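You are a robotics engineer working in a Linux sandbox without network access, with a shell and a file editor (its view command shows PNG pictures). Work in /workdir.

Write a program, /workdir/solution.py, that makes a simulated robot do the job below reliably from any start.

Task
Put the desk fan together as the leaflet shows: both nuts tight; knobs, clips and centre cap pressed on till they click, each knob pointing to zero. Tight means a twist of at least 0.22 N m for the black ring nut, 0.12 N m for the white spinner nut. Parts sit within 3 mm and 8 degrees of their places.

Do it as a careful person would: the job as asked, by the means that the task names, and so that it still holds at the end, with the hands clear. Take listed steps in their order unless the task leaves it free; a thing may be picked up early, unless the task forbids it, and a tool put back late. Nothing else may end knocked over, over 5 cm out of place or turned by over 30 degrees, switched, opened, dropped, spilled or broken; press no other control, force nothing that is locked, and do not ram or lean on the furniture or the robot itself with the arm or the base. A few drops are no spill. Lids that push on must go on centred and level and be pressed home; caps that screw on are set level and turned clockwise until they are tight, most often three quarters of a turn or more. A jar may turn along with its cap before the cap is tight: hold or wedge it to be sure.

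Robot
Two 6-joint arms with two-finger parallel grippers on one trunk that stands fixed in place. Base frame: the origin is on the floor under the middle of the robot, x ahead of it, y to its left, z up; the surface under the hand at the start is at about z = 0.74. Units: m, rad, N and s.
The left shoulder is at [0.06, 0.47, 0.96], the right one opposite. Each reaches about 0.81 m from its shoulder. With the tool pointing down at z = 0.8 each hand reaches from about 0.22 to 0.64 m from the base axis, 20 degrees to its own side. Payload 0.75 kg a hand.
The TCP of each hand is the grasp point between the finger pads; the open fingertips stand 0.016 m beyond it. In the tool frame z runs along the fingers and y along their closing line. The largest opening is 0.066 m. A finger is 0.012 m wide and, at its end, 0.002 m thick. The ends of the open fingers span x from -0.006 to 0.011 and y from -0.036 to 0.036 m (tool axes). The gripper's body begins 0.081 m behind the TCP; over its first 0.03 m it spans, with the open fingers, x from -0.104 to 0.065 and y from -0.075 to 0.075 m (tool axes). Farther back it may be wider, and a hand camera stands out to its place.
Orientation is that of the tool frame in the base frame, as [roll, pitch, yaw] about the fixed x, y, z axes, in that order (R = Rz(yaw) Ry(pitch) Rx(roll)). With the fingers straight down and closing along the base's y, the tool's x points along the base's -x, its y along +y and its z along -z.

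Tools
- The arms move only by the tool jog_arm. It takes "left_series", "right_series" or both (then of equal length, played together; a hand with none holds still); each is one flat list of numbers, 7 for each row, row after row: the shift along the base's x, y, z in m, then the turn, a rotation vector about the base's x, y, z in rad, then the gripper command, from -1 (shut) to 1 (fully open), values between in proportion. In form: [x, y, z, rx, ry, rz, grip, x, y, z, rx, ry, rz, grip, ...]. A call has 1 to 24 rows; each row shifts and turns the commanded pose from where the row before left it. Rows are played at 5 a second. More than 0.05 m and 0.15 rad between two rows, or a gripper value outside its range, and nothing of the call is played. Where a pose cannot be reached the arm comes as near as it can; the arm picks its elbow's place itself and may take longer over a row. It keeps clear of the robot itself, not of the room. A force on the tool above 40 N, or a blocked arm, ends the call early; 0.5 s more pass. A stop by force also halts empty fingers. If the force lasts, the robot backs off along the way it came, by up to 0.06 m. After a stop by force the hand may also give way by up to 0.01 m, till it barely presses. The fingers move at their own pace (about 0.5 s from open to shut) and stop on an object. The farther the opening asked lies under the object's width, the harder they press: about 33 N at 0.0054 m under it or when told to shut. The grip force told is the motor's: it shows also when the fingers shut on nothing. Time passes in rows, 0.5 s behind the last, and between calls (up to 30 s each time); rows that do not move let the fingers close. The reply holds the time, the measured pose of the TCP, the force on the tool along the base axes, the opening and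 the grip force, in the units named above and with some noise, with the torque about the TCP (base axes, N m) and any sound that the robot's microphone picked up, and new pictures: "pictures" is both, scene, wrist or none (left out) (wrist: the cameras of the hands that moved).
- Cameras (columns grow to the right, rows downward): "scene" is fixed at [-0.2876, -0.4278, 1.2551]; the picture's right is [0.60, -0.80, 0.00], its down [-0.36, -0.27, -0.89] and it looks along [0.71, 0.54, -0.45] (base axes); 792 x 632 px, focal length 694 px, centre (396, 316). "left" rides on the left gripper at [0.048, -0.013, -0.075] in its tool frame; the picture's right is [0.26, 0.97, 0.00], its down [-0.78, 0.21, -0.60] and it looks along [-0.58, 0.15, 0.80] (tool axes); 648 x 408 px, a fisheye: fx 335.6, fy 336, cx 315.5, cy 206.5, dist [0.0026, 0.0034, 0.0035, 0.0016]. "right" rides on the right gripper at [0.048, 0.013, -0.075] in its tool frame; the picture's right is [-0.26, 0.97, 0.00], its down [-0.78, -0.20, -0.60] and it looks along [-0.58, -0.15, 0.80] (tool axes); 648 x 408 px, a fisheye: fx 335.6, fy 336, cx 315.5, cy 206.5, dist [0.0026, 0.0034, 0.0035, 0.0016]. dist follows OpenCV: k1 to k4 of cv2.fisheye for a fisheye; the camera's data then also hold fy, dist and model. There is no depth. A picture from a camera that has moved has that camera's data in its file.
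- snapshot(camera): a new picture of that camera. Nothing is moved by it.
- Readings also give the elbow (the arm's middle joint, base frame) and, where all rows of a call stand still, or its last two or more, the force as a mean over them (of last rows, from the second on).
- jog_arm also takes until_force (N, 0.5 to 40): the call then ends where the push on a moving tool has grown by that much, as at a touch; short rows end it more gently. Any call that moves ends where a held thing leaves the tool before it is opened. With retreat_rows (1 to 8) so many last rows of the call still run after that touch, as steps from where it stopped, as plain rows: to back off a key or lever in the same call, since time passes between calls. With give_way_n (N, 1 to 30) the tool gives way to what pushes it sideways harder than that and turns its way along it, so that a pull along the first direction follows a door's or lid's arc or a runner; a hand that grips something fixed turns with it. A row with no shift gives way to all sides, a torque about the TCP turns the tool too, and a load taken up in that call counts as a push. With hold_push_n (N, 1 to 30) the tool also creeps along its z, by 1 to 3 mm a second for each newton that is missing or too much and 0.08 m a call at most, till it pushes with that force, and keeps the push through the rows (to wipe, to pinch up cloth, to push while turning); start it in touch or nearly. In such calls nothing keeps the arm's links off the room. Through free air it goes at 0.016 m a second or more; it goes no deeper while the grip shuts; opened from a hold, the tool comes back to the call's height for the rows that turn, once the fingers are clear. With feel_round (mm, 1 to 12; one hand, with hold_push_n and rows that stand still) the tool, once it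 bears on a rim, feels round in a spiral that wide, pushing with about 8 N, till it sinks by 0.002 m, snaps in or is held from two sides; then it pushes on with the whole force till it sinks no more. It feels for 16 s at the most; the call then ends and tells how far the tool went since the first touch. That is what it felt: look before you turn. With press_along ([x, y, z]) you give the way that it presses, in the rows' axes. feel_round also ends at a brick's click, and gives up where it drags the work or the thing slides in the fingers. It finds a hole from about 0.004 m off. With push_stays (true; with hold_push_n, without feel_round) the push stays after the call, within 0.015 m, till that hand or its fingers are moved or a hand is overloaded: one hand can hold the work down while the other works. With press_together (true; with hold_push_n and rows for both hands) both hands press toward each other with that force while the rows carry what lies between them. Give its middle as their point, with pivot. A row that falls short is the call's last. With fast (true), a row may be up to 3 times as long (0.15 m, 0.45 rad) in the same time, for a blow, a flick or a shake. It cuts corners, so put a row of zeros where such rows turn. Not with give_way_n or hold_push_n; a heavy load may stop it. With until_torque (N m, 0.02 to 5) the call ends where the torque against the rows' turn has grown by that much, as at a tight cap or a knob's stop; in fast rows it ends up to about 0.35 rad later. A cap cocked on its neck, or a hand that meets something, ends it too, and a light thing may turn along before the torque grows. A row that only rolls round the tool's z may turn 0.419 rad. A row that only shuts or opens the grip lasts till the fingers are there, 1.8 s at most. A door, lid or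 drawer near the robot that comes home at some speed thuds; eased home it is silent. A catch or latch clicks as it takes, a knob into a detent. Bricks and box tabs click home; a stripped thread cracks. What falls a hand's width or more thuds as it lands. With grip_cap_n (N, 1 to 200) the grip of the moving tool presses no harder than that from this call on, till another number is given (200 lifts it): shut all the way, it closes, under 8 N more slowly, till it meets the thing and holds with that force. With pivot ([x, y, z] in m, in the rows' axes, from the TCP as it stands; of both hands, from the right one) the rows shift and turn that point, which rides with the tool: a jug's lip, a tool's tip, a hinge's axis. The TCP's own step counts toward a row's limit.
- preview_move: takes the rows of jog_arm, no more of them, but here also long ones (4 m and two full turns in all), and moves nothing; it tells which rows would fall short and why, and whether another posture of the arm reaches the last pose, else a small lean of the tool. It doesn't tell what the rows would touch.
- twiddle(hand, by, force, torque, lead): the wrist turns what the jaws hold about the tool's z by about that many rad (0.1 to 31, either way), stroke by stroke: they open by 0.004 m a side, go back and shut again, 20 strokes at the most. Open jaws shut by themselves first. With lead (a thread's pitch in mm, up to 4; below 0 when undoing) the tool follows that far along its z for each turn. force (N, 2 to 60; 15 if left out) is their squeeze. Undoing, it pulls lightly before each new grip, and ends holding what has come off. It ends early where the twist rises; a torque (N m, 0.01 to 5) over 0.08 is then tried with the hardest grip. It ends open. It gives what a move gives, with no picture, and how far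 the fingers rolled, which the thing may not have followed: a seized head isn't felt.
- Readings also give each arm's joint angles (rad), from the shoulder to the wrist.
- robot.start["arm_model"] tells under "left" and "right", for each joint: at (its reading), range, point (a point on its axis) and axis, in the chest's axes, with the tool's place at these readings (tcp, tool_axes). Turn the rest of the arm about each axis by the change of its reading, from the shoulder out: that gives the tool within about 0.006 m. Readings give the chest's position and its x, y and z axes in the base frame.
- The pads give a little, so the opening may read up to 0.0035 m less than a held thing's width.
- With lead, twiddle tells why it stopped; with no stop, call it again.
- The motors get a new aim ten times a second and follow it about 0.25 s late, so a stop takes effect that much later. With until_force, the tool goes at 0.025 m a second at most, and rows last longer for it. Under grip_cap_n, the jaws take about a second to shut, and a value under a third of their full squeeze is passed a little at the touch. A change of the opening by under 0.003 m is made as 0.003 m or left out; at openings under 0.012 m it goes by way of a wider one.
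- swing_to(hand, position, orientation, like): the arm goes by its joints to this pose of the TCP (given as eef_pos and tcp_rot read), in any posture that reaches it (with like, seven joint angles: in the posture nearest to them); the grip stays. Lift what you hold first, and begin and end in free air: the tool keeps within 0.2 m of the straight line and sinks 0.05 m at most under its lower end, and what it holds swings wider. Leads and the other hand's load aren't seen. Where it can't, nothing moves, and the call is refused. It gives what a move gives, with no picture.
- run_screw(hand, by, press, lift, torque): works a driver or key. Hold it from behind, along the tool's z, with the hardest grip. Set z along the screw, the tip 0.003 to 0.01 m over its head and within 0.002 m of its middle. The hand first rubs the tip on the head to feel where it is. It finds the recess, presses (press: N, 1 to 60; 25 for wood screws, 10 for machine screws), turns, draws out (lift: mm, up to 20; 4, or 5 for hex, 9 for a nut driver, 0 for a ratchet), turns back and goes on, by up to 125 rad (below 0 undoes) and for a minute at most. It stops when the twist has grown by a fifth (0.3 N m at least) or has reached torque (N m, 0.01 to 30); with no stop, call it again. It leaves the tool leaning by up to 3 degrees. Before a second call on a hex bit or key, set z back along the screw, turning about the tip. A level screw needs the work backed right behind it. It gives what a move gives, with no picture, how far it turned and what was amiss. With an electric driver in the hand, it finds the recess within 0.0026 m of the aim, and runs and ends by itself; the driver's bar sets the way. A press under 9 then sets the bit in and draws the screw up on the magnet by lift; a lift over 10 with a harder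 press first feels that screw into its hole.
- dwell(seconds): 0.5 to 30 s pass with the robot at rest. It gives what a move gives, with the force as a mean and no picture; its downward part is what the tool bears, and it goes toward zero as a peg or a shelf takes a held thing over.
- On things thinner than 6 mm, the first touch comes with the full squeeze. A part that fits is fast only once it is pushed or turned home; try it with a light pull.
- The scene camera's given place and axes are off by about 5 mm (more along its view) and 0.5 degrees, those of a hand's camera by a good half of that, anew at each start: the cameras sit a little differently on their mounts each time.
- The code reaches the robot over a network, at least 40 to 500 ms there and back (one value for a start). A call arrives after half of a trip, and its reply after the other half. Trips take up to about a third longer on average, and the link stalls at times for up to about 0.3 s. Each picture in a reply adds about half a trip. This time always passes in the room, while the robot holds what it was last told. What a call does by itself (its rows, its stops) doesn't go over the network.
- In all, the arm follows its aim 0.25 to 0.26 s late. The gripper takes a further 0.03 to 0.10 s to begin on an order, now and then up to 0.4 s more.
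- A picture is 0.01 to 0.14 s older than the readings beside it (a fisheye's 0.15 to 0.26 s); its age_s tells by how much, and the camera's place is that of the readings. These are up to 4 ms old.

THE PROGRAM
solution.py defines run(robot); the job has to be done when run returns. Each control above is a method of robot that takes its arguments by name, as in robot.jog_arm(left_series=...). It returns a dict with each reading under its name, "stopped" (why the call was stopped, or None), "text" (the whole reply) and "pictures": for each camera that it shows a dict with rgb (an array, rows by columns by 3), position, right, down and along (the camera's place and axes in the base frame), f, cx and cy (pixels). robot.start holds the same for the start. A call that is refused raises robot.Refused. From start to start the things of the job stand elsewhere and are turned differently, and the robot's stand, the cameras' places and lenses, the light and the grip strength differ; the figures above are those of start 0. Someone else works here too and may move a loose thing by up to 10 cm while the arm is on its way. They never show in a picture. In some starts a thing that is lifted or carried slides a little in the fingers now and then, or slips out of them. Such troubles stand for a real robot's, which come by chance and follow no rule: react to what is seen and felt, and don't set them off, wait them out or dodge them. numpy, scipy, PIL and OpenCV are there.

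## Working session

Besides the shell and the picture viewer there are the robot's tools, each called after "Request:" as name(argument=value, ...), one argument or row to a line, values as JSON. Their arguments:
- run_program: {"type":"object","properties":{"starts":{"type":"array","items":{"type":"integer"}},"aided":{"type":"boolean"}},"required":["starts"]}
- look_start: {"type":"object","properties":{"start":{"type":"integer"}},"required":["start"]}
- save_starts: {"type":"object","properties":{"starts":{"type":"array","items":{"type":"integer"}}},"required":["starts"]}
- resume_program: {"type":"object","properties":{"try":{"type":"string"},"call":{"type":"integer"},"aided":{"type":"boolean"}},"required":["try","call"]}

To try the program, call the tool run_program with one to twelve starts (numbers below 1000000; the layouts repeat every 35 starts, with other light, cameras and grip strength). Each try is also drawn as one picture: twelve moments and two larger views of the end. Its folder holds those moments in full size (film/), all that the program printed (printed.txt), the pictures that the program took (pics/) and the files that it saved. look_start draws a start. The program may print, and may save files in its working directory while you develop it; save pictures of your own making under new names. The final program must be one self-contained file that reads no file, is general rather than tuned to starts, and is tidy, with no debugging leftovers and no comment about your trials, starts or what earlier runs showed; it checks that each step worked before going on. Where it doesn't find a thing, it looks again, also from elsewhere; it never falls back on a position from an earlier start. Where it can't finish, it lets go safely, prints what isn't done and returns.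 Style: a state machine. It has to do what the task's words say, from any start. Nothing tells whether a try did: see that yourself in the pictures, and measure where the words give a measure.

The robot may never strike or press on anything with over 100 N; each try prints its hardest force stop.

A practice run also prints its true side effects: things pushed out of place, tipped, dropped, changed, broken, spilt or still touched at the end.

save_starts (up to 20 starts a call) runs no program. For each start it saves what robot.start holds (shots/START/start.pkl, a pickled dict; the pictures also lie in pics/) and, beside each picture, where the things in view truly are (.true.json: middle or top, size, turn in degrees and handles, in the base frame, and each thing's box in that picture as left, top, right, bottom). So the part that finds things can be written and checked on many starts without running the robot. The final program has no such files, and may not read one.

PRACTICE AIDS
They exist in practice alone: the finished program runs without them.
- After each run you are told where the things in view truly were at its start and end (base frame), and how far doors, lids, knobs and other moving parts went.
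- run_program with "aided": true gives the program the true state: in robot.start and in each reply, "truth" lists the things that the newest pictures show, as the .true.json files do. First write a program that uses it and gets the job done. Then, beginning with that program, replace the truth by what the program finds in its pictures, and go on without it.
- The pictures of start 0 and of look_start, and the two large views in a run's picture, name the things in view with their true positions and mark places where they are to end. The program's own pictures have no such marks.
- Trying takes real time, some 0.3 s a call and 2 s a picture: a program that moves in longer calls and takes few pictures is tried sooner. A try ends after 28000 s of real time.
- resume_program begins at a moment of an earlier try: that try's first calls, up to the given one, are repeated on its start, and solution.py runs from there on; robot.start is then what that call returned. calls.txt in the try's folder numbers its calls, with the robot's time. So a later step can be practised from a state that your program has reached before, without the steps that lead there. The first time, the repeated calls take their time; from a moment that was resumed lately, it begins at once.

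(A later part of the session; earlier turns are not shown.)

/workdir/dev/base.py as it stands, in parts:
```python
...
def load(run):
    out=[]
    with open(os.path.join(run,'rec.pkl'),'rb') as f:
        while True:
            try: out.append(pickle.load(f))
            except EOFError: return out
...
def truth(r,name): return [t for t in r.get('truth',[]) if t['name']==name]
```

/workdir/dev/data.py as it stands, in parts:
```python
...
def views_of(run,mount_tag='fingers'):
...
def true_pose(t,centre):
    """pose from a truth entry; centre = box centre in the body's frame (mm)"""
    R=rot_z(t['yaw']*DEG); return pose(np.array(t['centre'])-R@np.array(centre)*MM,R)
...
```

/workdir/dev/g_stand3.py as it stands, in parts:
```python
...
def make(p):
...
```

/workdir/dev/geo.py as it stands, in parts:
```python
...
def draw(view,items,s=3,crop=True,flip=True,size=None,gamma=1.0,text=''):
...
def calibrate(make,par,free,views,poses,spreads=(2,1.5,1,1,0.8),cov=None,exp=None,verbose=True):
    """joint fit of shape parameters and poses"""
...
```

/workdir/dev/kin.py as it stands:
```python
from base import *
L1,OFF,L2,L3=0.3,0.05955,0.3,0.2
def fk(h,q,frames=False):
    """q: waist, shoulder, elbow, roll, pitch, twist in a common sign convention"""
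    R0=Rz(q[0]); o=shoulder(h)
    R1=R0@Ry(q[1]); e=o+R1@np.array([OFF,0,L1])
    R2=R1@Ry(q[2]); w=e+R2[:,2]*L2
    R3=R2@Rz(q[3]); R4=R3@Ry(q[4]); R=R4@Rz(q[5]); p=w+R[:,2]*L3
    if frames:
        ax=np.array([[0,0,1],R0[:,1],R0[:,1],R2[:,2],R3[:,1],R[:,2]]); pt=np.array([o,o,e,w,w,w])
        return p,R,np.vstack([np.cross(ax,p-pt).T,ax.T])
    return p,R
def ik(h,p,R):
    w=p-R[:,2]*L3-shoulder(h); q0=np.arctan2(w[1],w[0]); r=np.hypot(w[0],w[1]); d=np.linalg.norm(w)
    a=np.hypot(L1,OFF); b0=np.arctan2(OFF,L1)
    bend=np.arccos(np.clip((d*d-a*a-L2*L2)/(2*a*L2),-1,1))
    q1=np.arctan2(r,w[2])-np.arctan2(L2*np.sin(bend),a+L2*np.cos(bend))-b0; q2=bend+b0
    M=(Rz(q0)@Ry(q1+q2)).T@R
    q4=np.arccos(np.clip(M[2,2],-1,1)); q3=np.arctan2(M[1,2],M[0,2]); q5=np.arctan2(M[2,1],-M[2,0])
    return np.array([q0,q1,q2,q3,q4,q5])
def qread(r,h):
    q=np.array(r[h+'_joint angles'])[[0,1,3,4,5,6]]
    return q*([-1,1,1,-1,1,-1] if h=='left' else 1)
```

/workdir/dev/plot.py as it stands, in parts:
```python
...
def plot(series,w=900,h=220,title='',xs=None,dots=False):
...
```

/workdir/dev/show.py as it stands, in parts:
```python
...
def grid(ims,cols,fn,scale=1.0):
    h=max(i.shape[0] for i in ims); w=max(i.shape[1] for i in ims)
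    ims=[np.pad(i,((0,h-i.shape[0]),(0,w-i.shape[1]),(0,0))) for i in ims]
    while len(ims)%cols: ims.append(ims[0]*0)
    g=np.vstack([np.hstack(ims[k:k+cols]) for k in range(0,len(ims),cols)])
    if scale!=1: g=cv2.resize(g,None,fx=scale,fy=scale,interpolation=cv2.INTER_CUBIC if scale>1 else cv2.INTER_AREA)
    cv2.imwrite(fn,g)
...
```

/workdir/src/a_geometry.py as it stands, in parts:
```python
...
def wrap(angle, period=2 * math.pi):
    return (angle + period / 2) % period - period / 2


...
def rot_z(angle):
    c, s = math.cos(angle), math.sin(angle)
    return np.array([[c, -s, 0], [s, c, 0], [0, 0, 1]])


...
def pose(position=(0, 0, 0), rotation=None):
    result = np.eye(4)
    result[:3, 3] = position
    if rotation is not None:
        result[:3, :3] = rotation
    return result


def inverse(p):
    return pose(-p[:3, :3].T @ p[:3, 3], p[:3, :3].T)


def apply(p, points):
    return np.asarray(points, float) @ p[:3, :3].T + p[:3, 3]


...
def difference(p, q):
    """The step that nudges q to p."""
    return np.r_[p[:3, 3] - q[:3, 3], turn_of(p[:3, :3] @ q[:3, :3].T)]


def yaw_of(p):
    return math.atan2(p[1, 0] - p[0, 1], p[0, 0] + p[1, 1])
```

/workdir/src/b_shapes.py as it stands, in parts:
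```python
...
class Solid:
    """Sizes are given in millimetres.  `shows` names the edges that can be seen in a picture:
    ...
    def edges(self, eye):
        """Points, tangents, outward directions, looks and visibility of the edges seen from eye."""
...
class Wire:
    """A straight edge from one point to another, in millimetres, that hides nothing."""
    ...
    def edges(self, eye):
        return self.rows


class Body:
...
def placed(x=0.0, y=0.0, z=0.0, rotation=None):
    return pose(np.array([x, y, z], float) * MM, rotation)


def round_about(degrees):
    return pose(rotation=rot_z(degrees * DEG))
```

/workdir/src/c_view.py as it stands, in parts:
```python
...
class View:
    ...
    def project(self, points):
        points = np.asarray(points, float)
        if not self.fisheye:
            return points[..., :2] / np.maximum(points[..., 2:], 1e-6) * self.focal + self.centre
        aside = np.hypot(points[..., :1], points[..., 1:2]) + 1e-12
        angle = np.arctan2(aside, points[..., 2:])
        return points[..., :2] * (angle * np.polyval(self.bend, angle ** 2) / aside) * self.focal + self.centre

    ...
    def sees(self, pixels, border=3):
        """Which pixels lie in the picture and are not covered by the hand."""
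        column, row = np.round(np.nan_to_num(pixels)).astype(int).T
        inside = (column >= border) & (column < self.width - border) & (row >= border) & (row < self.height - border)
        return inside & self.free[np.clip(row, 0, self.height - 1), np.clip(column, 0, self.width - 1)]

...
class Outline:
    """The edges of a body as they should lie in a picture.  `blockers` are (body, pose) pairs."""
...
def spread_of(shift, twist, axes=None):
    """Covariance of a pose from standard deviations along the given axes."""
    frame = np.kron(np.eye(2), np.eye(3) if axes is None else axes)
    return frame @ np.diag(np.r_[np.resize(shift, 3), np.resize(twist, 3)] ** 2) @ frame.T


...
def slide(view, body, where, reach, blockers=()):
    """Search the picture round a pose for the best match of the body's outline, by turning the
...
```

```bash
cd /workdir && cat > dev/id2.py <<'E'
from data import *
from plot import *
ims=[]
D={}
for run in('runs/008_start7','runs/008_start14'):
  R=load(run)
  for h in SIDE:
    rows=[(t[h],kin.qread(r,h),kin.ik(h,pos(r,h),rot(r,h))) for n,kw,r,t in R if n=='jog_arm']
    D[run,h]=[np.array(x) for x in zip(*rows)]
c,q,q2=D['runs/008_start7','left']; print('q vs ik(tcp) sd',(q-q2).std(0)*1e3,(q-q2).mean(0)*1e3)
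for j in range(6):
    xs=[];ys=[]
    for c,q,q2 in D.values():
        i=np.array([k for k in range(1,120) if k%40 and (k%40>=28)]); xs.append((c[i]-q[i-1])[:,j]*1e3); ys.append((c-q)[i,j]*1e3)
    ims.append(plot(ys,w=600,h=260,xs=xs,dots=True,title=f'j{j}: e after vs (c - q before), random'))
    ims.append(plot([(q[:28,j]-c[0,j])*1e3 for c,q,q2 in D.values()],w=600,h=260,xs=[(c[:28,j]-c[0,j])*1e3 for c,q,q2 in D.values()],title='q vs c'))
grid(ims,4,'view/a.png',0.8)
E
python3 dev/id2.py
```

```text
q vs ik(tcp) sd [0.693 0.762 1.118 0.826 1.112 0.928] [ 0.107  0.389  0.033 -0.481  0.129  0.993]
```

View /workdir/view/a.png

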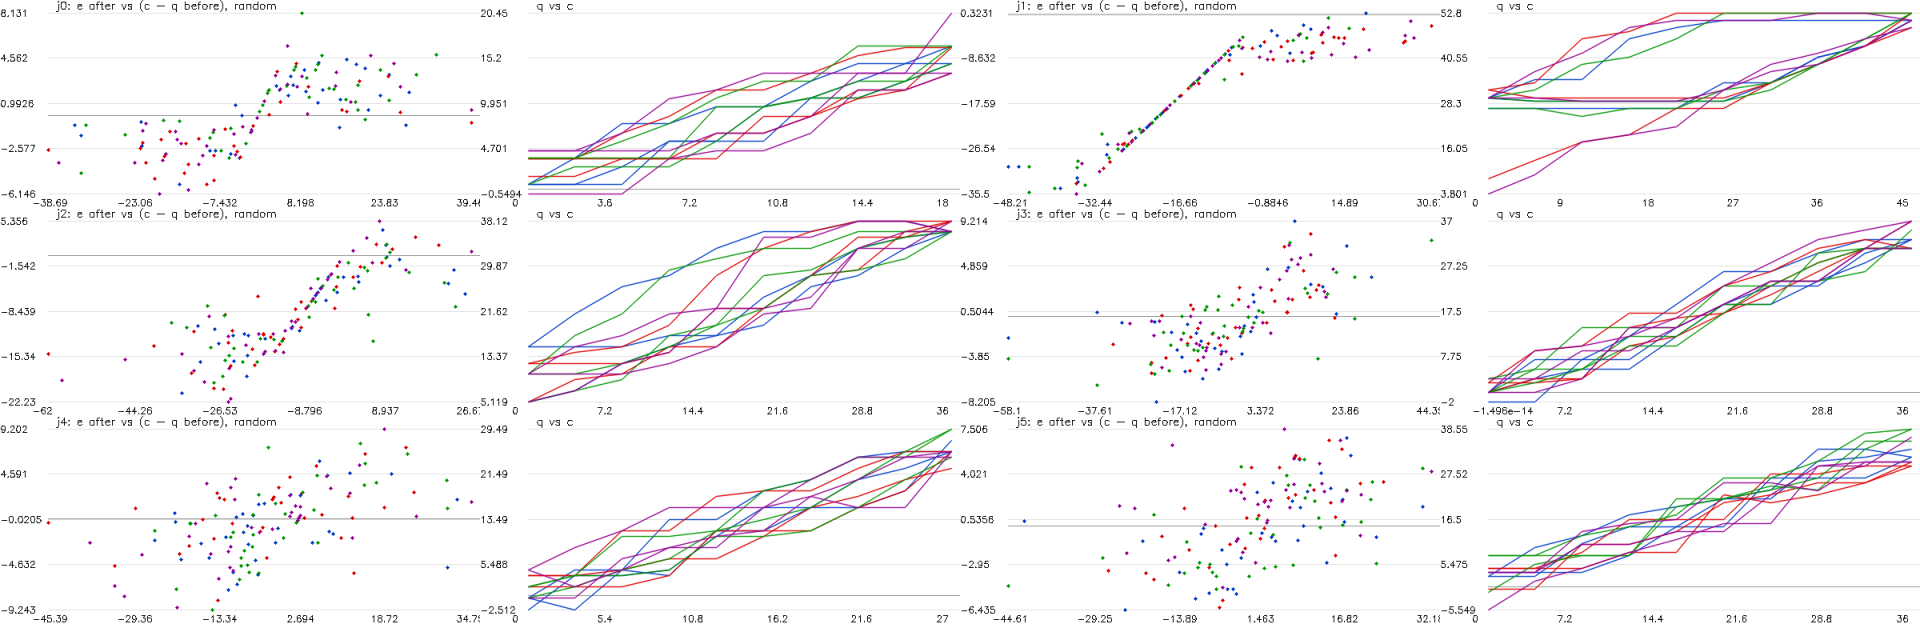

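```bash
cd /workdir && python3 - <<'E'
import pickle,numpy as np
for s in (0,5,17,33):
    d=pickle.load(open(f'shots/{s}/start.pkl','rb'))
    if s==0: print(d.keys()); print(d['arm_model']['left'])
    print({k:v for k,v in d.items() if k.startswith('chest')}, d['arm_model']['left']['joints'][1] if 'joints' in d['arm_model']['left'] else '')
E
cat > dev/g_parts.py <<'E'
from data import *
import g_stand3
def torque(R,J):
    return J[3:].T@np.cross(R[:,2],[0,0,-0.75])*[0,0,0,1,1,0]
def model(h,tool,x):
    q=kin.ik(h,tool[:3,3],tool[:3,:3]); p,R,J=kin.fk(h,q,True)
    p,R=kin.fk(h,q+x[:6]+0.55*DEG*torque(R,J)); return pose(p+x[6:9],R)
obs=pickle.load(open('view/obs.pkl','rb'))
def calibrated(run):
    T=truth(load(run)[0][2],'desk fan stand')[0]; S=true_pose(T,(0,-22,72)); S[2,3]=0.748; X={}
    for h in SIDE:
        O=[o for o in obs if o[0]==run and o[1]==h]
        def res(x):
            return np.concatenate([x[:6]/.04,(x[6:9]-[0,0,.004])/.002]+[np.linalg.cholesky(np.linalg.inv(o[6]+spread_of(0.0003,0.002))).T@difference(inverse(model(h,o[3],x)@o[4])@S,o[5]) for o in O])
        X[h]=least_squares(res,np.zeros(9),x_scale=.01).x
    return X
def all_views():
    out=[]
    for s in(7,14,28,24):
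        run=f'runs/007_start{s}'; X=calibrated(run)
        for v in views_of(run):
            v.pose=model(v.h,v.tool,X[v.h])@v.mount; out.append(v)
    return out
def white(p):
    S=[Solid(p['ro'],(p['r0'],p['r1']),shows='tcbsh',hole=p['ri'],pitch=4),
       Solid(p['hr'],(0,p['h1']),shows='th',hole=(p['sq'],p['sq'],.2),at=round_about(45))]
    for k in range(4):
        S+=[Solid(((p['t1']-p['ri'])/2-.5,p['tw'],p['tr']),(p['tz0'],p['tz1']),shows='tb',at=round_about(90*k)@placed((p['t1']+p['ri'])/2+.5)),
            Solid(p['pr'],(p['tz1'],p['p1']),ANY,'ts',at=round_about(90*k)@placed(p['px']))]
    return Body(S)
pwhite=dict(ro=64,ri=60,r0=28,r1=36,hr=22,h1=3,sq=13.2,t1=76.5,tw=6,tr=2,tz0=31,tz1=36,pr=2.5,p1=49,px=70)
def teal(p):
    S=[Solid(p['ro'],(0,p['r1']),TEAL,shows='bs',hole=p['ri'],pitch=4),
       Solid(p['hr'],(p['h0'],p['h1']),TEAL,shows='t'),Solid(p['br'],(p['h1'],p['b1']),ANY,'tc')]
    for k in range(4):
        S+=[Solid(((p['t1']-p['ri'])/2-.5,p['tw'],p['tr']),(0,p['tz1']),TEAL,shows='tb',at=round_about(90*k)@placed((p['t1']+p['ri'])/2+.5)),
            Solid(p['pr']+1,(0,p['tz1']),ANY,'hc',hole=p['pr'],at=round_about(90*k)@placed(p['px']),solid=False)]
    return Body(S)
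pteal=dict(ro=64,ri=60,r1=6,hr=20,h0=31,h1=34,br=10,b1=44,t1=76.5,tw=6,tr=2,tz1=4,pr=3,px=70)
if __name__=='__main__':
    V=all_views()
    for name,make,par,free,c in(('small white guard',white,pwhite,'ro ri r0 r1 hr h1 sq tw tz0 tz1 pr p1 px',24.5),('small teal guard',teal,pteal,'ro hr h1 br b1 tw tz1 pr px t1',22)):
        views=[v for v in V if v.tag==name]; exp=[];cov=[]
        for v in views:
            T=true_pose(truth(v.r,name)[0],(0,0,c)); T[2,3]=0.748; exp.append(inverse(v.pose)@T); cov.append(spread_of(0.001,0.005))
        ims=[draw(v,[(make(par),w)],size=600) for v,w in list(zip(views,exp))[::6]]
        par,poses=calibrate(make,par,free.split(),views,exp,spreads=(4,4,3,3,2,2,1.5,1,1,.8),cov=cov,exp=exp)
        print(np.array([difference(v.pose@w,v.pose@e) for v,w,e in zip(views,poses,exp)]).std(0)*[1e3,1e3,1e3,57,57,57])
        grid([draw(v,[(make(par),w)],size=640) for v,w in list(zip(views,poses))[1::3]]+ims[:1],3,f'view/{name.split()[1]}.jpg')
E
time python3 dev/g_parts.py
```

```text
dict_keys(['stopped', 'text', 'time_s', 'left_eef_pos', 'left_tcp_rot', 'left_contact_force', 'left_torque', 'left_finger_gap', 'left_gripper_force', 'left_joint angles', 'left_elbow', 'right_eef_pos', 'right_tcp_rot', 'right_contact_force', 'right_torque', 'right_finger_gap', 'right_gripper_force', 'right_joint angles', 'right_elbow', 'chest position', 'chest axes', 'pictures', 'arm_model'])
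{'at': [0.70965, 0.13055, 0.0, 1.48109, 0.00035, 1.54619, 0.70773], 'range': [[-3.05433, 3.05433], [-1.81514, 1.22173], [0.0, 0.0], [0.03491, 3.10669], [-3.05433, 3.05433], [-1.8326, 2.19911], [-3.05433, 3.05433]], 'point': [[0.06, 0.47, -0.0481], [0.06, 0.47, 0.0], [0.06, 0.47, 0.0], [0.1344, 0.4061, 0.2897], [0.286, 0.2759, 0.2816], [0.3618, 0.2108, 0.2775], [0.3605, 0.2118, 0.1728]], 'axis': [[0.0, 0.0, -1.0], [0.6516, 0.7585, 0.0], [0.0, 0.0, 0.0], [0.6516, 0.7585, 0.0], [-0.7579, 0.6511, 0.0407], [0.6516, 0.7585, -0.0003], [0.0124, -0.0102, 0.9999]], 'slides': [False, False, False, False, False, False, False], 'tcp': [0.3594, 0.2128, 0.0778], 'tool_axes': [[-0.9999, 0.0012, 0.0116], [0.0013, 0.9999, 0.0102], [-0.0116, 0.0102, -0.9999]]}
{'chest position': [0.0001, -0.0, 0.9602], 'chest axes': [[1.0, 0.0, 0.0], [0.0, 1.0, 0.0], [0.0, 0.0, 1.0]]} 
{'chest position': [0.0003, 0.0, 0.96], 'chest axes': [[1.0, 0.0004, 0.0], [-0.0004, 1.0, 0.0], [0.0, 0.0, 1.0]]} 
{'chest position': [0.0001, 0.0001, 0.96], 'chest axes': [[1.0, 0.0, 0.0], [0.0, 1.0, 0.0], [0.0, 0.0, 1.0]]} 
{'chest position': [0.0001, -0.0001, 0.96], 'chest axes': [[1.0, 0.0, 0.0], [0.0, 1.0, 0.0], [0.0, 0.0, 1.0]]} 
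support [0.31  0.356 0.327 0.346 0.521 0.348 0.535 0.359 0.319 0.289 0.329 0.336 0.507 0.337 0.532 0.325]
ro=63.74(0.09), ri=61.50(0.09), r0=26.91(0.41), r1=31.86(0.31), hr=27.24(0.07), h1=4.66(0.35), sq=13.16(0.12), tw=5.74(0.17), tz0=28.47(0.53), tz1=35.83(0.29), pr=2.35(0.06), p1=46.96(0.36), px=69.52(0.11)
[1.447 1.684 1.316 0.096 0.129 0.054]
support [0.523 0.5   0.483 0.505 0.532 0.526 0.481 0.526 0.531 0.544 0.5   0.546 0.493 0.524 0.481 0.549]
ro=65.35(0.20), hr=21.60(0.08), h1=34.54(0.29), br=9.75(0.05), b1=44.77(0.26), tw=6.56(0.12), tz1=3.94(0.32), pr=3.30(0.07), px=69.49(0.16), t1=77.06(0.17)
[1.034 0.513 0.506 0.084 0.098 0.075]
real	0m17.537s
user	0m15.486s
sys	0m1.524s
```

View /workdir/view/white.jpg

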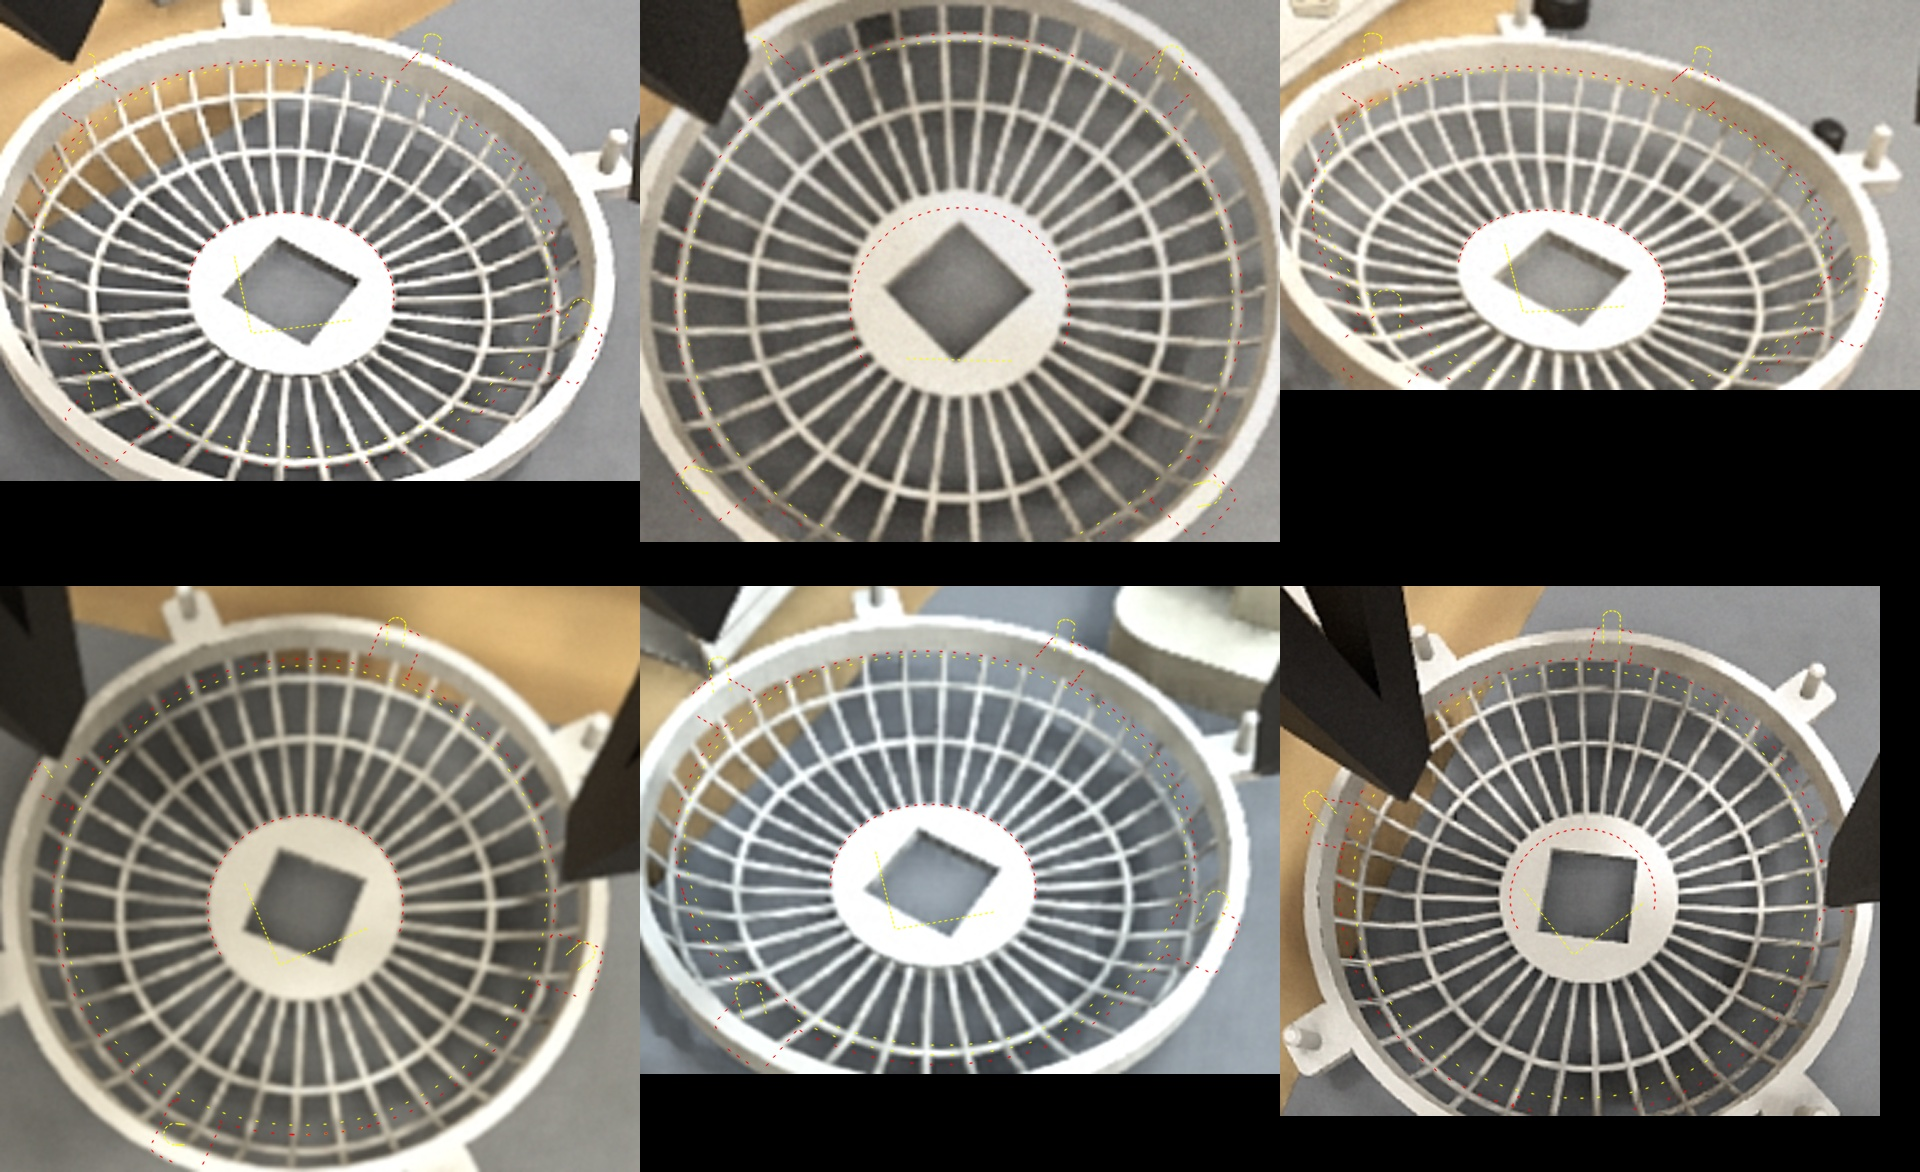

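```bash
cd /workdir && python3 - <<'E'
s=open('dev/g_parts.py').read()
s=s.replace(",at=round_about(45))]",")]").replace("round_about(90*k)","round_about(90*k+45)").replace("shows='th',hole","shows='thc',hole")
s=s.replace("ro=64,ri=60,r0=28,r1=36,hr=22,h1=3,sq=13.2,t1=76.5,tw=6,tr=2,tz0=31,tz1=36,pr=2.5,p1=49,px=70","ro=76.5,ri=72.5,r0=26,r1=36,hr=26,h1=3,sq=13.2,t1=92,tw=7,tr=2,tz0=31,tz1=36,pr=2.5,p1=49,px=84")
s=s.replace("ro=64,ri=60,r1=6,hr=20,h0=31,h1=34,br=10,b1=44,t1=76.5,tw=6,tr=2,tz1=4,pr=3,px=70","ro=76.5,ri=72.5,r1=6,hr=22,h0=31,h1=34,br=10,b1=44,t1=92,tw=7,tr=2,tz1=4,pr=3.3,px=84").replace("pr p1 px'","pr p1 px t1'")
open('dev/g_parts.py','w').write(s)
E
python3 dev/g_parts.py; python3 -c "
import cv2,numpy as np
a=cv2.imread('view/white.jpg');b=cv2.imread('view/teal.jpg');cv2.imwrite('view/a.jpg',np.vstack([a[:a.shape[0]//2],b[:b.shape[0]//2]]))"
```

```text
support [0.863 0.881 0.865 0.879 0.864 0.842 0.875 0.846 0.854 0.858 0.854 0.885 0.868 0.868 0.848 0.845]
ro=76.64(0.15), ri=71.86(0.14), r0=25.98(0.48), r1=36.27(0.37), hr=27.20(0.06), h1=5.46(0.41), sq=13.19(0.03), tw=7.06(0.06), tz0=36.15(0.38), tz1=36.76(0.38), pr=2.39(0.04), p1=48.87(0.36), px=84.17(0.17), t1=91.69(0.20)
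[1.532 1.309 0.913 0.086 0.106 0.095]
support [0.776 0.653 0.765 0.732 0.793 0.752 0.781 0.72  0.769 0.718 0.766 0.711 0.788 0.73  0.734 0.715]
ro=76.55(0.16), hr=21.73(0.07), h1=33.12(0.21), br=9.80(0.05), b1=43.39(0.18), tw=6.91(0.07), tz1=4.71(0.20), pr=2.82(0.04), px=84.38(0.13), t1=91.66(0.15)
[1.29  0.684 0.439 0.108 0.131 0.223]
```

View /workdir/view/a.jpg

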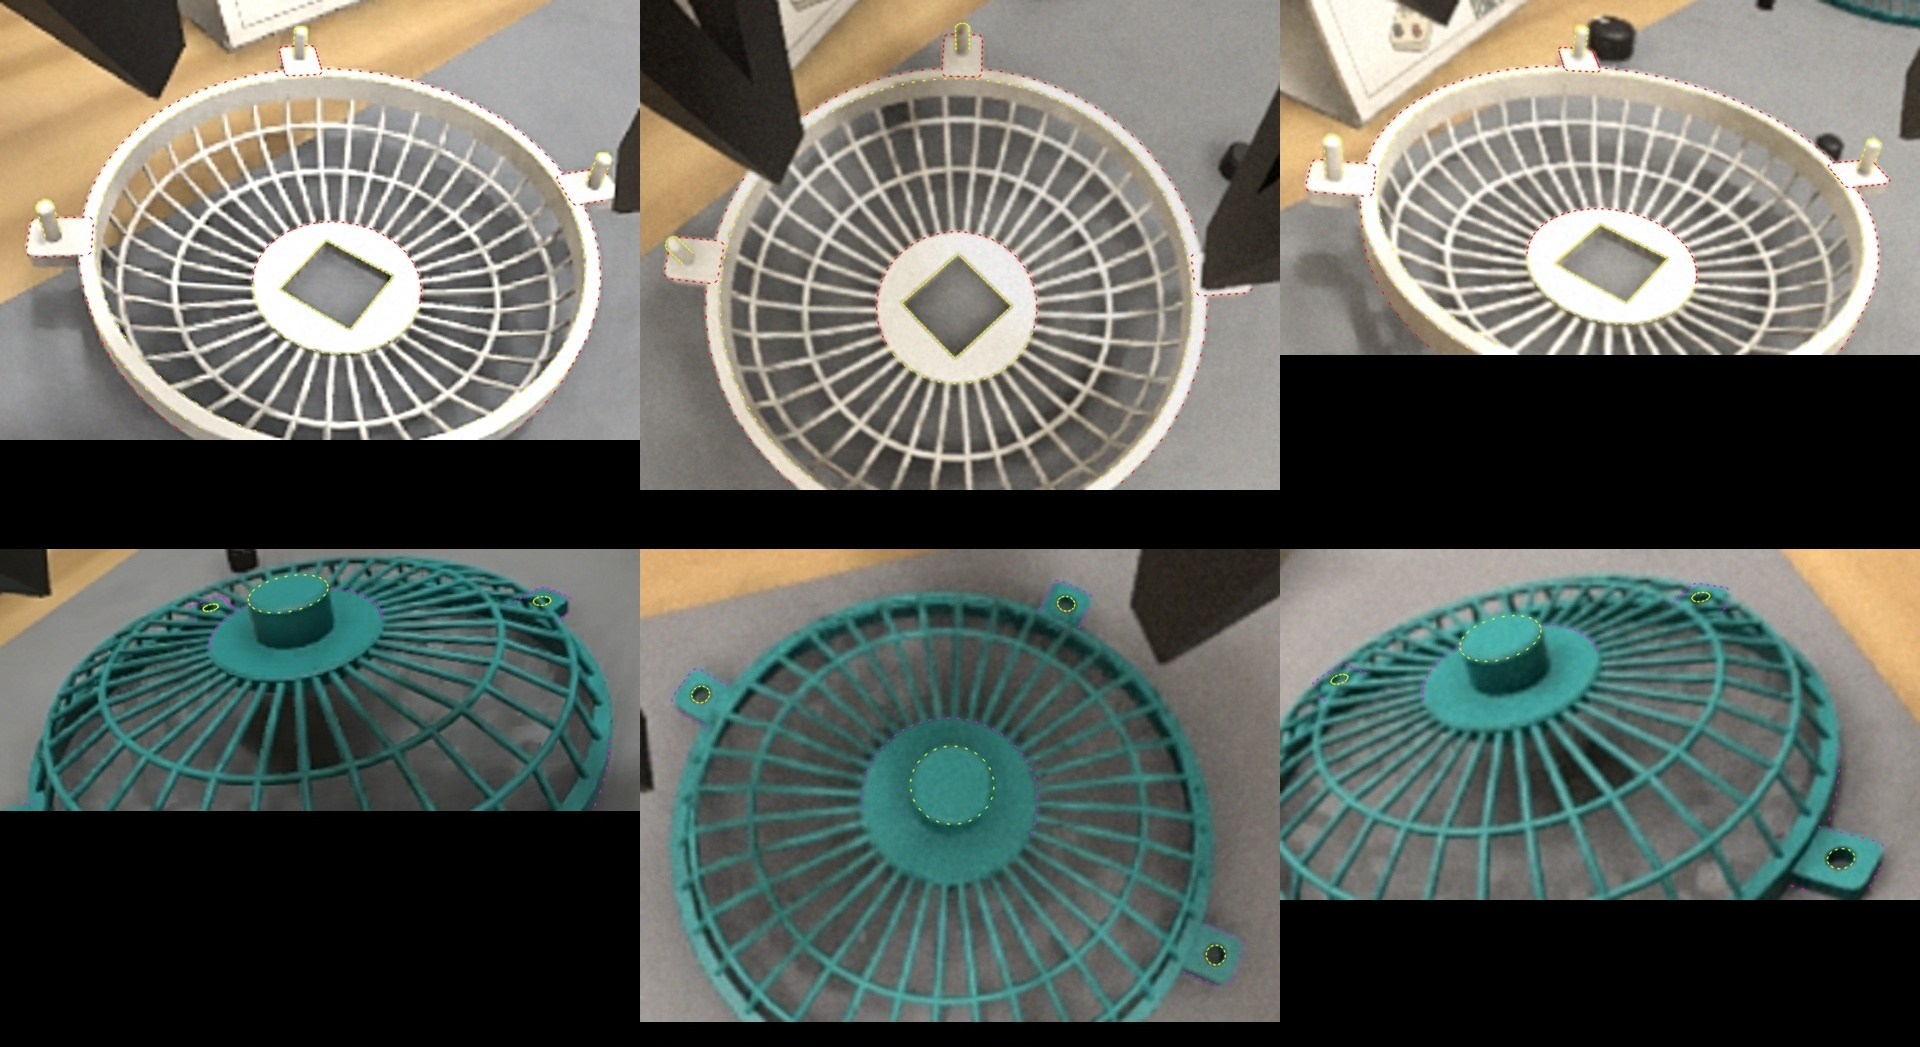

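```bash
cd /workdir && cat > dev/g_small0.py <<'E'
from g_parts import *
V=all_views(); ims=[]
for name in('black speed knob','red timer knob','black ring nut','white spinner nut','hub spacer','rim clip','centre cap','small orange propeller'):
    c=[]
    for v in V:
        for t in truth(v.r,name):
            P=apply(inverse(v.pose),t['centre']); px=v.project(P); d=norm(P); rad=t['size'][0]*0.72/d*336
            if d<0.2 and v.sees(px+np.array([[0,0],[rad*.7,0],[-rad*.7,0],[0,rad*.7],[0,-rad*.7]])).all():
                c.append((abs(v.pose[2,2]),cv2.resize(cv2.getRectSubPix(v.rgb[:,:,::-1].copy(),(int(2*rad),)*2,tuple(map(float,px))),(240,240),interpolation=cv2.INTER_CUBIC)[::-1,::-1]))
    c.sort(key=lambda x:x[0]); 
    ims+=[(255*(c[int(i)][1]/255.)**(0.6 if 'black' in name or 'clip' in name else 1)).astype(np.uint8) for i in np.linspace(0,len(c)-1,4)]
grid(ims,8,'view/a.jpg')
E
python3 dev/g_small0.py
```

```text
(no output)
```

View /workdir/view/a.jpg

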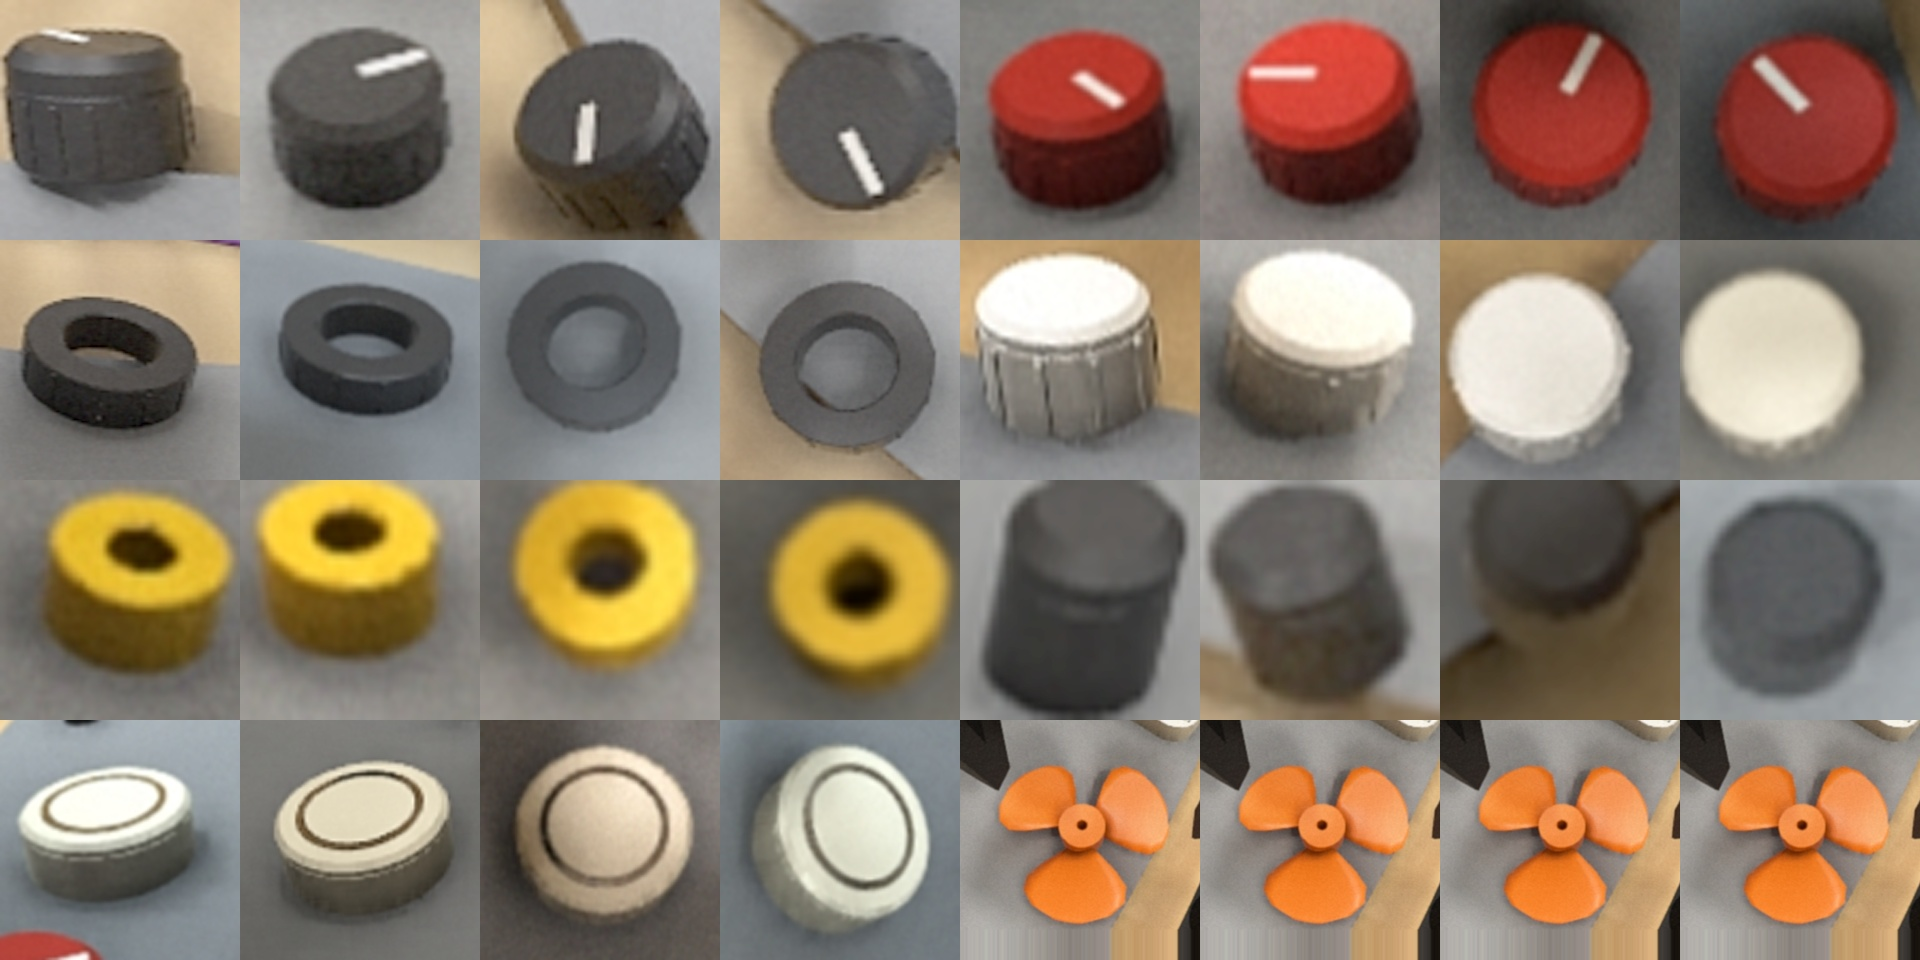

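```bash
cd /workdir && cat > dev/g_small.py <<'E'
from g_parts import *
def knob(look):
    def make(p): return Body([Solid(p['r'],(0,p['h']),look,'tbs',pitch=1.5),Solid(((p['m1']-p['m0'])/2,p['mw'],.1),(15.9,16),LIGHT,'t',at=placed(0,0,0,rot_z(p['a']))@placed((p['m0']+p['m1'])/2),pitch=.8,solid=False)])
    return make
def ring(p): return Body([Solid(p['r'],(0,p['h']),DARK,'tbsh',hole=p['i'],pitch=1.5)])
def spinner(p): return Body([Solid(p['r'],(0,p['h']),LIGHT,'t',pitch=1.5),Solid(p['r2'],(0,p['h']-1),ANY,'bs',pitch=1.5)])
def spacer(p): return Body([Solid(p['r'],(0,p['h']),WARM,'tcbsh',hole=p['i'],pitch=1)])
def clip(p): return Body([Solid(p['r'],(0,p['h']),DARK,'tbs',pitch=1)])
def cap(p): return Body([Solid(p['r'],(0,p['h']),LIGHT,'t',pitch=1.5),Solid(p['r2'],(0,p['h']-1),ANY,'bs',pitch=1.5),Solid(p['mo'],(13.9,14),DARK,'t',solid=False,pitch=2),Solid(p['mi'],(13.9,14),LIGHT,'t',solid=False,pitch=2)])
NB=12
def blade(p):
    pts=[]
    for k in range(NB+1):
        a=(-150+300*k/NB)*DEG; x=36+p[f'b{k}']*math.cos(a); y=p[f'b{k}']*math.sin(a); pts.append((x,y,p['z0']+p['zx']*(x-36)/25+p['zy']*y/25+p['zxy']*(x-36)*y/625))
    return np.array(pts)
def prop(p):
    S=[Solid(p['r'],(0,20),ANY,'tch',hole=p['i'],pitch=1.5)]
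    B=blade(p)
    for k in range(3):
        Q=B@rot_z(k*120*DEG).T
        S+=[Wire(a,b,np.cross(b-a,UP),WARM,3) for a,b in zip(Q,Q[1:])]
    return Body(S)
V=all_views(); ims=[]
for name,make,par,free,c in(('red timer knob',knob(WARM),dict(r=13,h=14.5,m0=1.5,m1=11,mw=1.2,a=0),'r h m0 m1 mw',8),('black speed knob',knob(DARK),dict(r=13,h=14.5,m0=1.5,m1=11,mw=1.2,a=0),'r h m0 m1 mw',8),
        ('black ring nut',ring,dict(r=20,h=11,i=11),'r h i',5.5),('white spinner nut',spinner,dict(r=11.8,r2=12,h=14),'r r2 h',7.5),('hub spacer',spacer,dict(r=8,h=9,i=3.2),'r h i',4.5),
        ('rim clip',clip,dict(r=6.5,h=12),'r h',6.5),('centre cap',cap,dict(r=19,r2=19,h=12.5,mo=13.3,mi=12),'r r2 h mo mi',7),
        ('small orange propeller',prop,dict(r=11,i=3.1,z0=10,zx=0,zy=0,zxy=0,**{f'b{k}':v for k,v in enumerate([23,22,24,27,29,28,27,28,29,27,24,22,23])}),'r i z0 zx zy zxy '+' '.join(f'b{k}' for k in range(NB+1)),10)):
    views=[];exp=[];cov=[];starts=[]
    for v in V:
        for t in truth(v.r,name):
            if t['tilt']>1: continue
            T=true_pose(t,(0,0,c)); T[2,3]=0.748 if T[2,3]>0.744 else 0.74
            if 'prop' in name: T=true_pose(t,(PC:=(-6.5,0,10)))
            w=inverse(v.pose)@T
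            if norm(w[:3,3])>(0.24 if 'prop' in name else 0.21) or len(Outline(v,make(par),w))<0.8*len(make(par).edges(inverse(w)[:3,3])[0]): continue
            cands=[w]
            if 'knob' in name: cands=[w@round_about(a) for a in(0,90,180,270)]
            if 'prop' in name: cands=[w@round_about(a) for a in range(0,120,15)]
            sc=[slide(v,make(par),x,30 if 'prop' in name else 6) for x in cands]; k=int(np.argmax([s[0] for s in sc])); w=sc[k][1]
            if len(cands)>1: print(k,end=' ')
            views.append(v); exp.append(w); cov.append(spread_of((.003,.003,.0005),(.003,.003,.1),v.pose[:3,:3].T))
    print(name,len(views))
    par,poses=calibrate(make,par,free.split(),views,exp,spreads=(4,3,3,2,2,1.5,1,1,.8) if 'prop' in name else (1.5,1.5,1,1,.8),cov=cov,exp=exp)
    ims+=[draw(v,[(make(par),w)],size=320) for v,w in list(zip(views,poses))[::max(1,len(views)//3)][:3]]
    if 'prop' in name:
        print(blade(par).round(1).tolist())
        for v,w in zip(views,poses): t=truth(v.r,name)[0]; print(np.round((inverse(true_pose(t,(0,0,10)))@v.pose@w)[:3,3]*1e3,1),round(wrap(yaw_of(v.pose@w)-t['yaw']*DEG,120*DEG)/DEG),end=';')
grid(ims,6,'view/a.jpg')
E
python3 dev/g_small.py | grep -v support
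```

```text
1 1 1 1 1 1 1 1 red timer knob 8
r=13.13(0.04), h=13.47(0.15), m0=0.78(0.13), m1=11.04(0.14), mw=1.21(0.04)
1 1 black speed knob 2
r=13.07(0.08), h=13.72(0.31), m0=0.78(0.24), m1=11.00(0.23), mw=1.23(0.09)
black ring nut 4
r=20.13(0.07), h=9.51(0.17), i=11.08(0.08)
white spinner nut 8
r=12.18(0.07), r2=12.11(0.07), h=13.51(0.20)
hub spacer 8
r=8.07(0.03), h=8.22(0.10), i=3.01(0.03)
rim clip 15
r=6.34(0.03), h=11.29(0.13)
centre cap 14
r=19.13(0.05), r2=19.19(0.04), h=12.72(0.08), mo=13.96(0.03), mi=12.16(0.03)
0 0 0 1 0 0 1 0 1 0 7 0 0 1 0 0 0 1 small orange propeller 18
r=15.14(0.03), i=3.03(0.02), z0=8.19(0.10), zx=0.63(0.13), zy=2.85(0.11), zxy=-1.54(0.21), b0=23.60(0.24), b1=23.87(0.24), b2=29.31(0.37), b3=34.97(0.30), b4=31.17(0.19), b5=27.75(0.18), b6=27.25(0.18), b7=28.29(0.21), b8=31.12(0.28), b9=28.74(0.43), b10=22.61(0.33), b11=21.91(0.27), b12=23.43(0.36)
[[15.6, -11.8, 5.7], [22.3, -19.6, 5.0], [30.9, -28.9, 4.4], [45.1, -33.8, 5.3], [56.0, -23.9, 7.2], [61.1, -11.7, 8.2], [63.3, 0.0, 8.9], [61.6, 12.0, 9.4], [56.0, 23.8, 10.2], [43.4, 27.8, 11.0], [32.1, 22.3, 10.8], [23.4, 17.9, 10.5], [15.7, 11.7, 9.6]]
[-6.9 -0.8  0.9] 1;[-6.6 -1.3  0.8] 5;[-5.2 -2.  -2.8] -1;[-1.5 -1.9 -5. ] 16;[-4.6 -3.2  4.8] 5;[-7.5  0.8  2.7] 1;[-2.4  0.6  4.8] 15;[-7.5  1.   3.1] 1;[ 0.2 -1.5  5.5] 18;[-10.   -3.4  -1.8] -1;[ -3.9  -1.  -13.8] -17;[-8.4 -2.3 -3.5] -1;[-4.7 -4.9 -5. ] 1;[-8.5  1.9  2.1] 17;[-3.3 -3.3 -1.4] -1;[-4.6 -4.2  2.4] -1;[-3.3 -2.8 -2. ] -1;[-4.2 -1.7  3.8] 13;
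```

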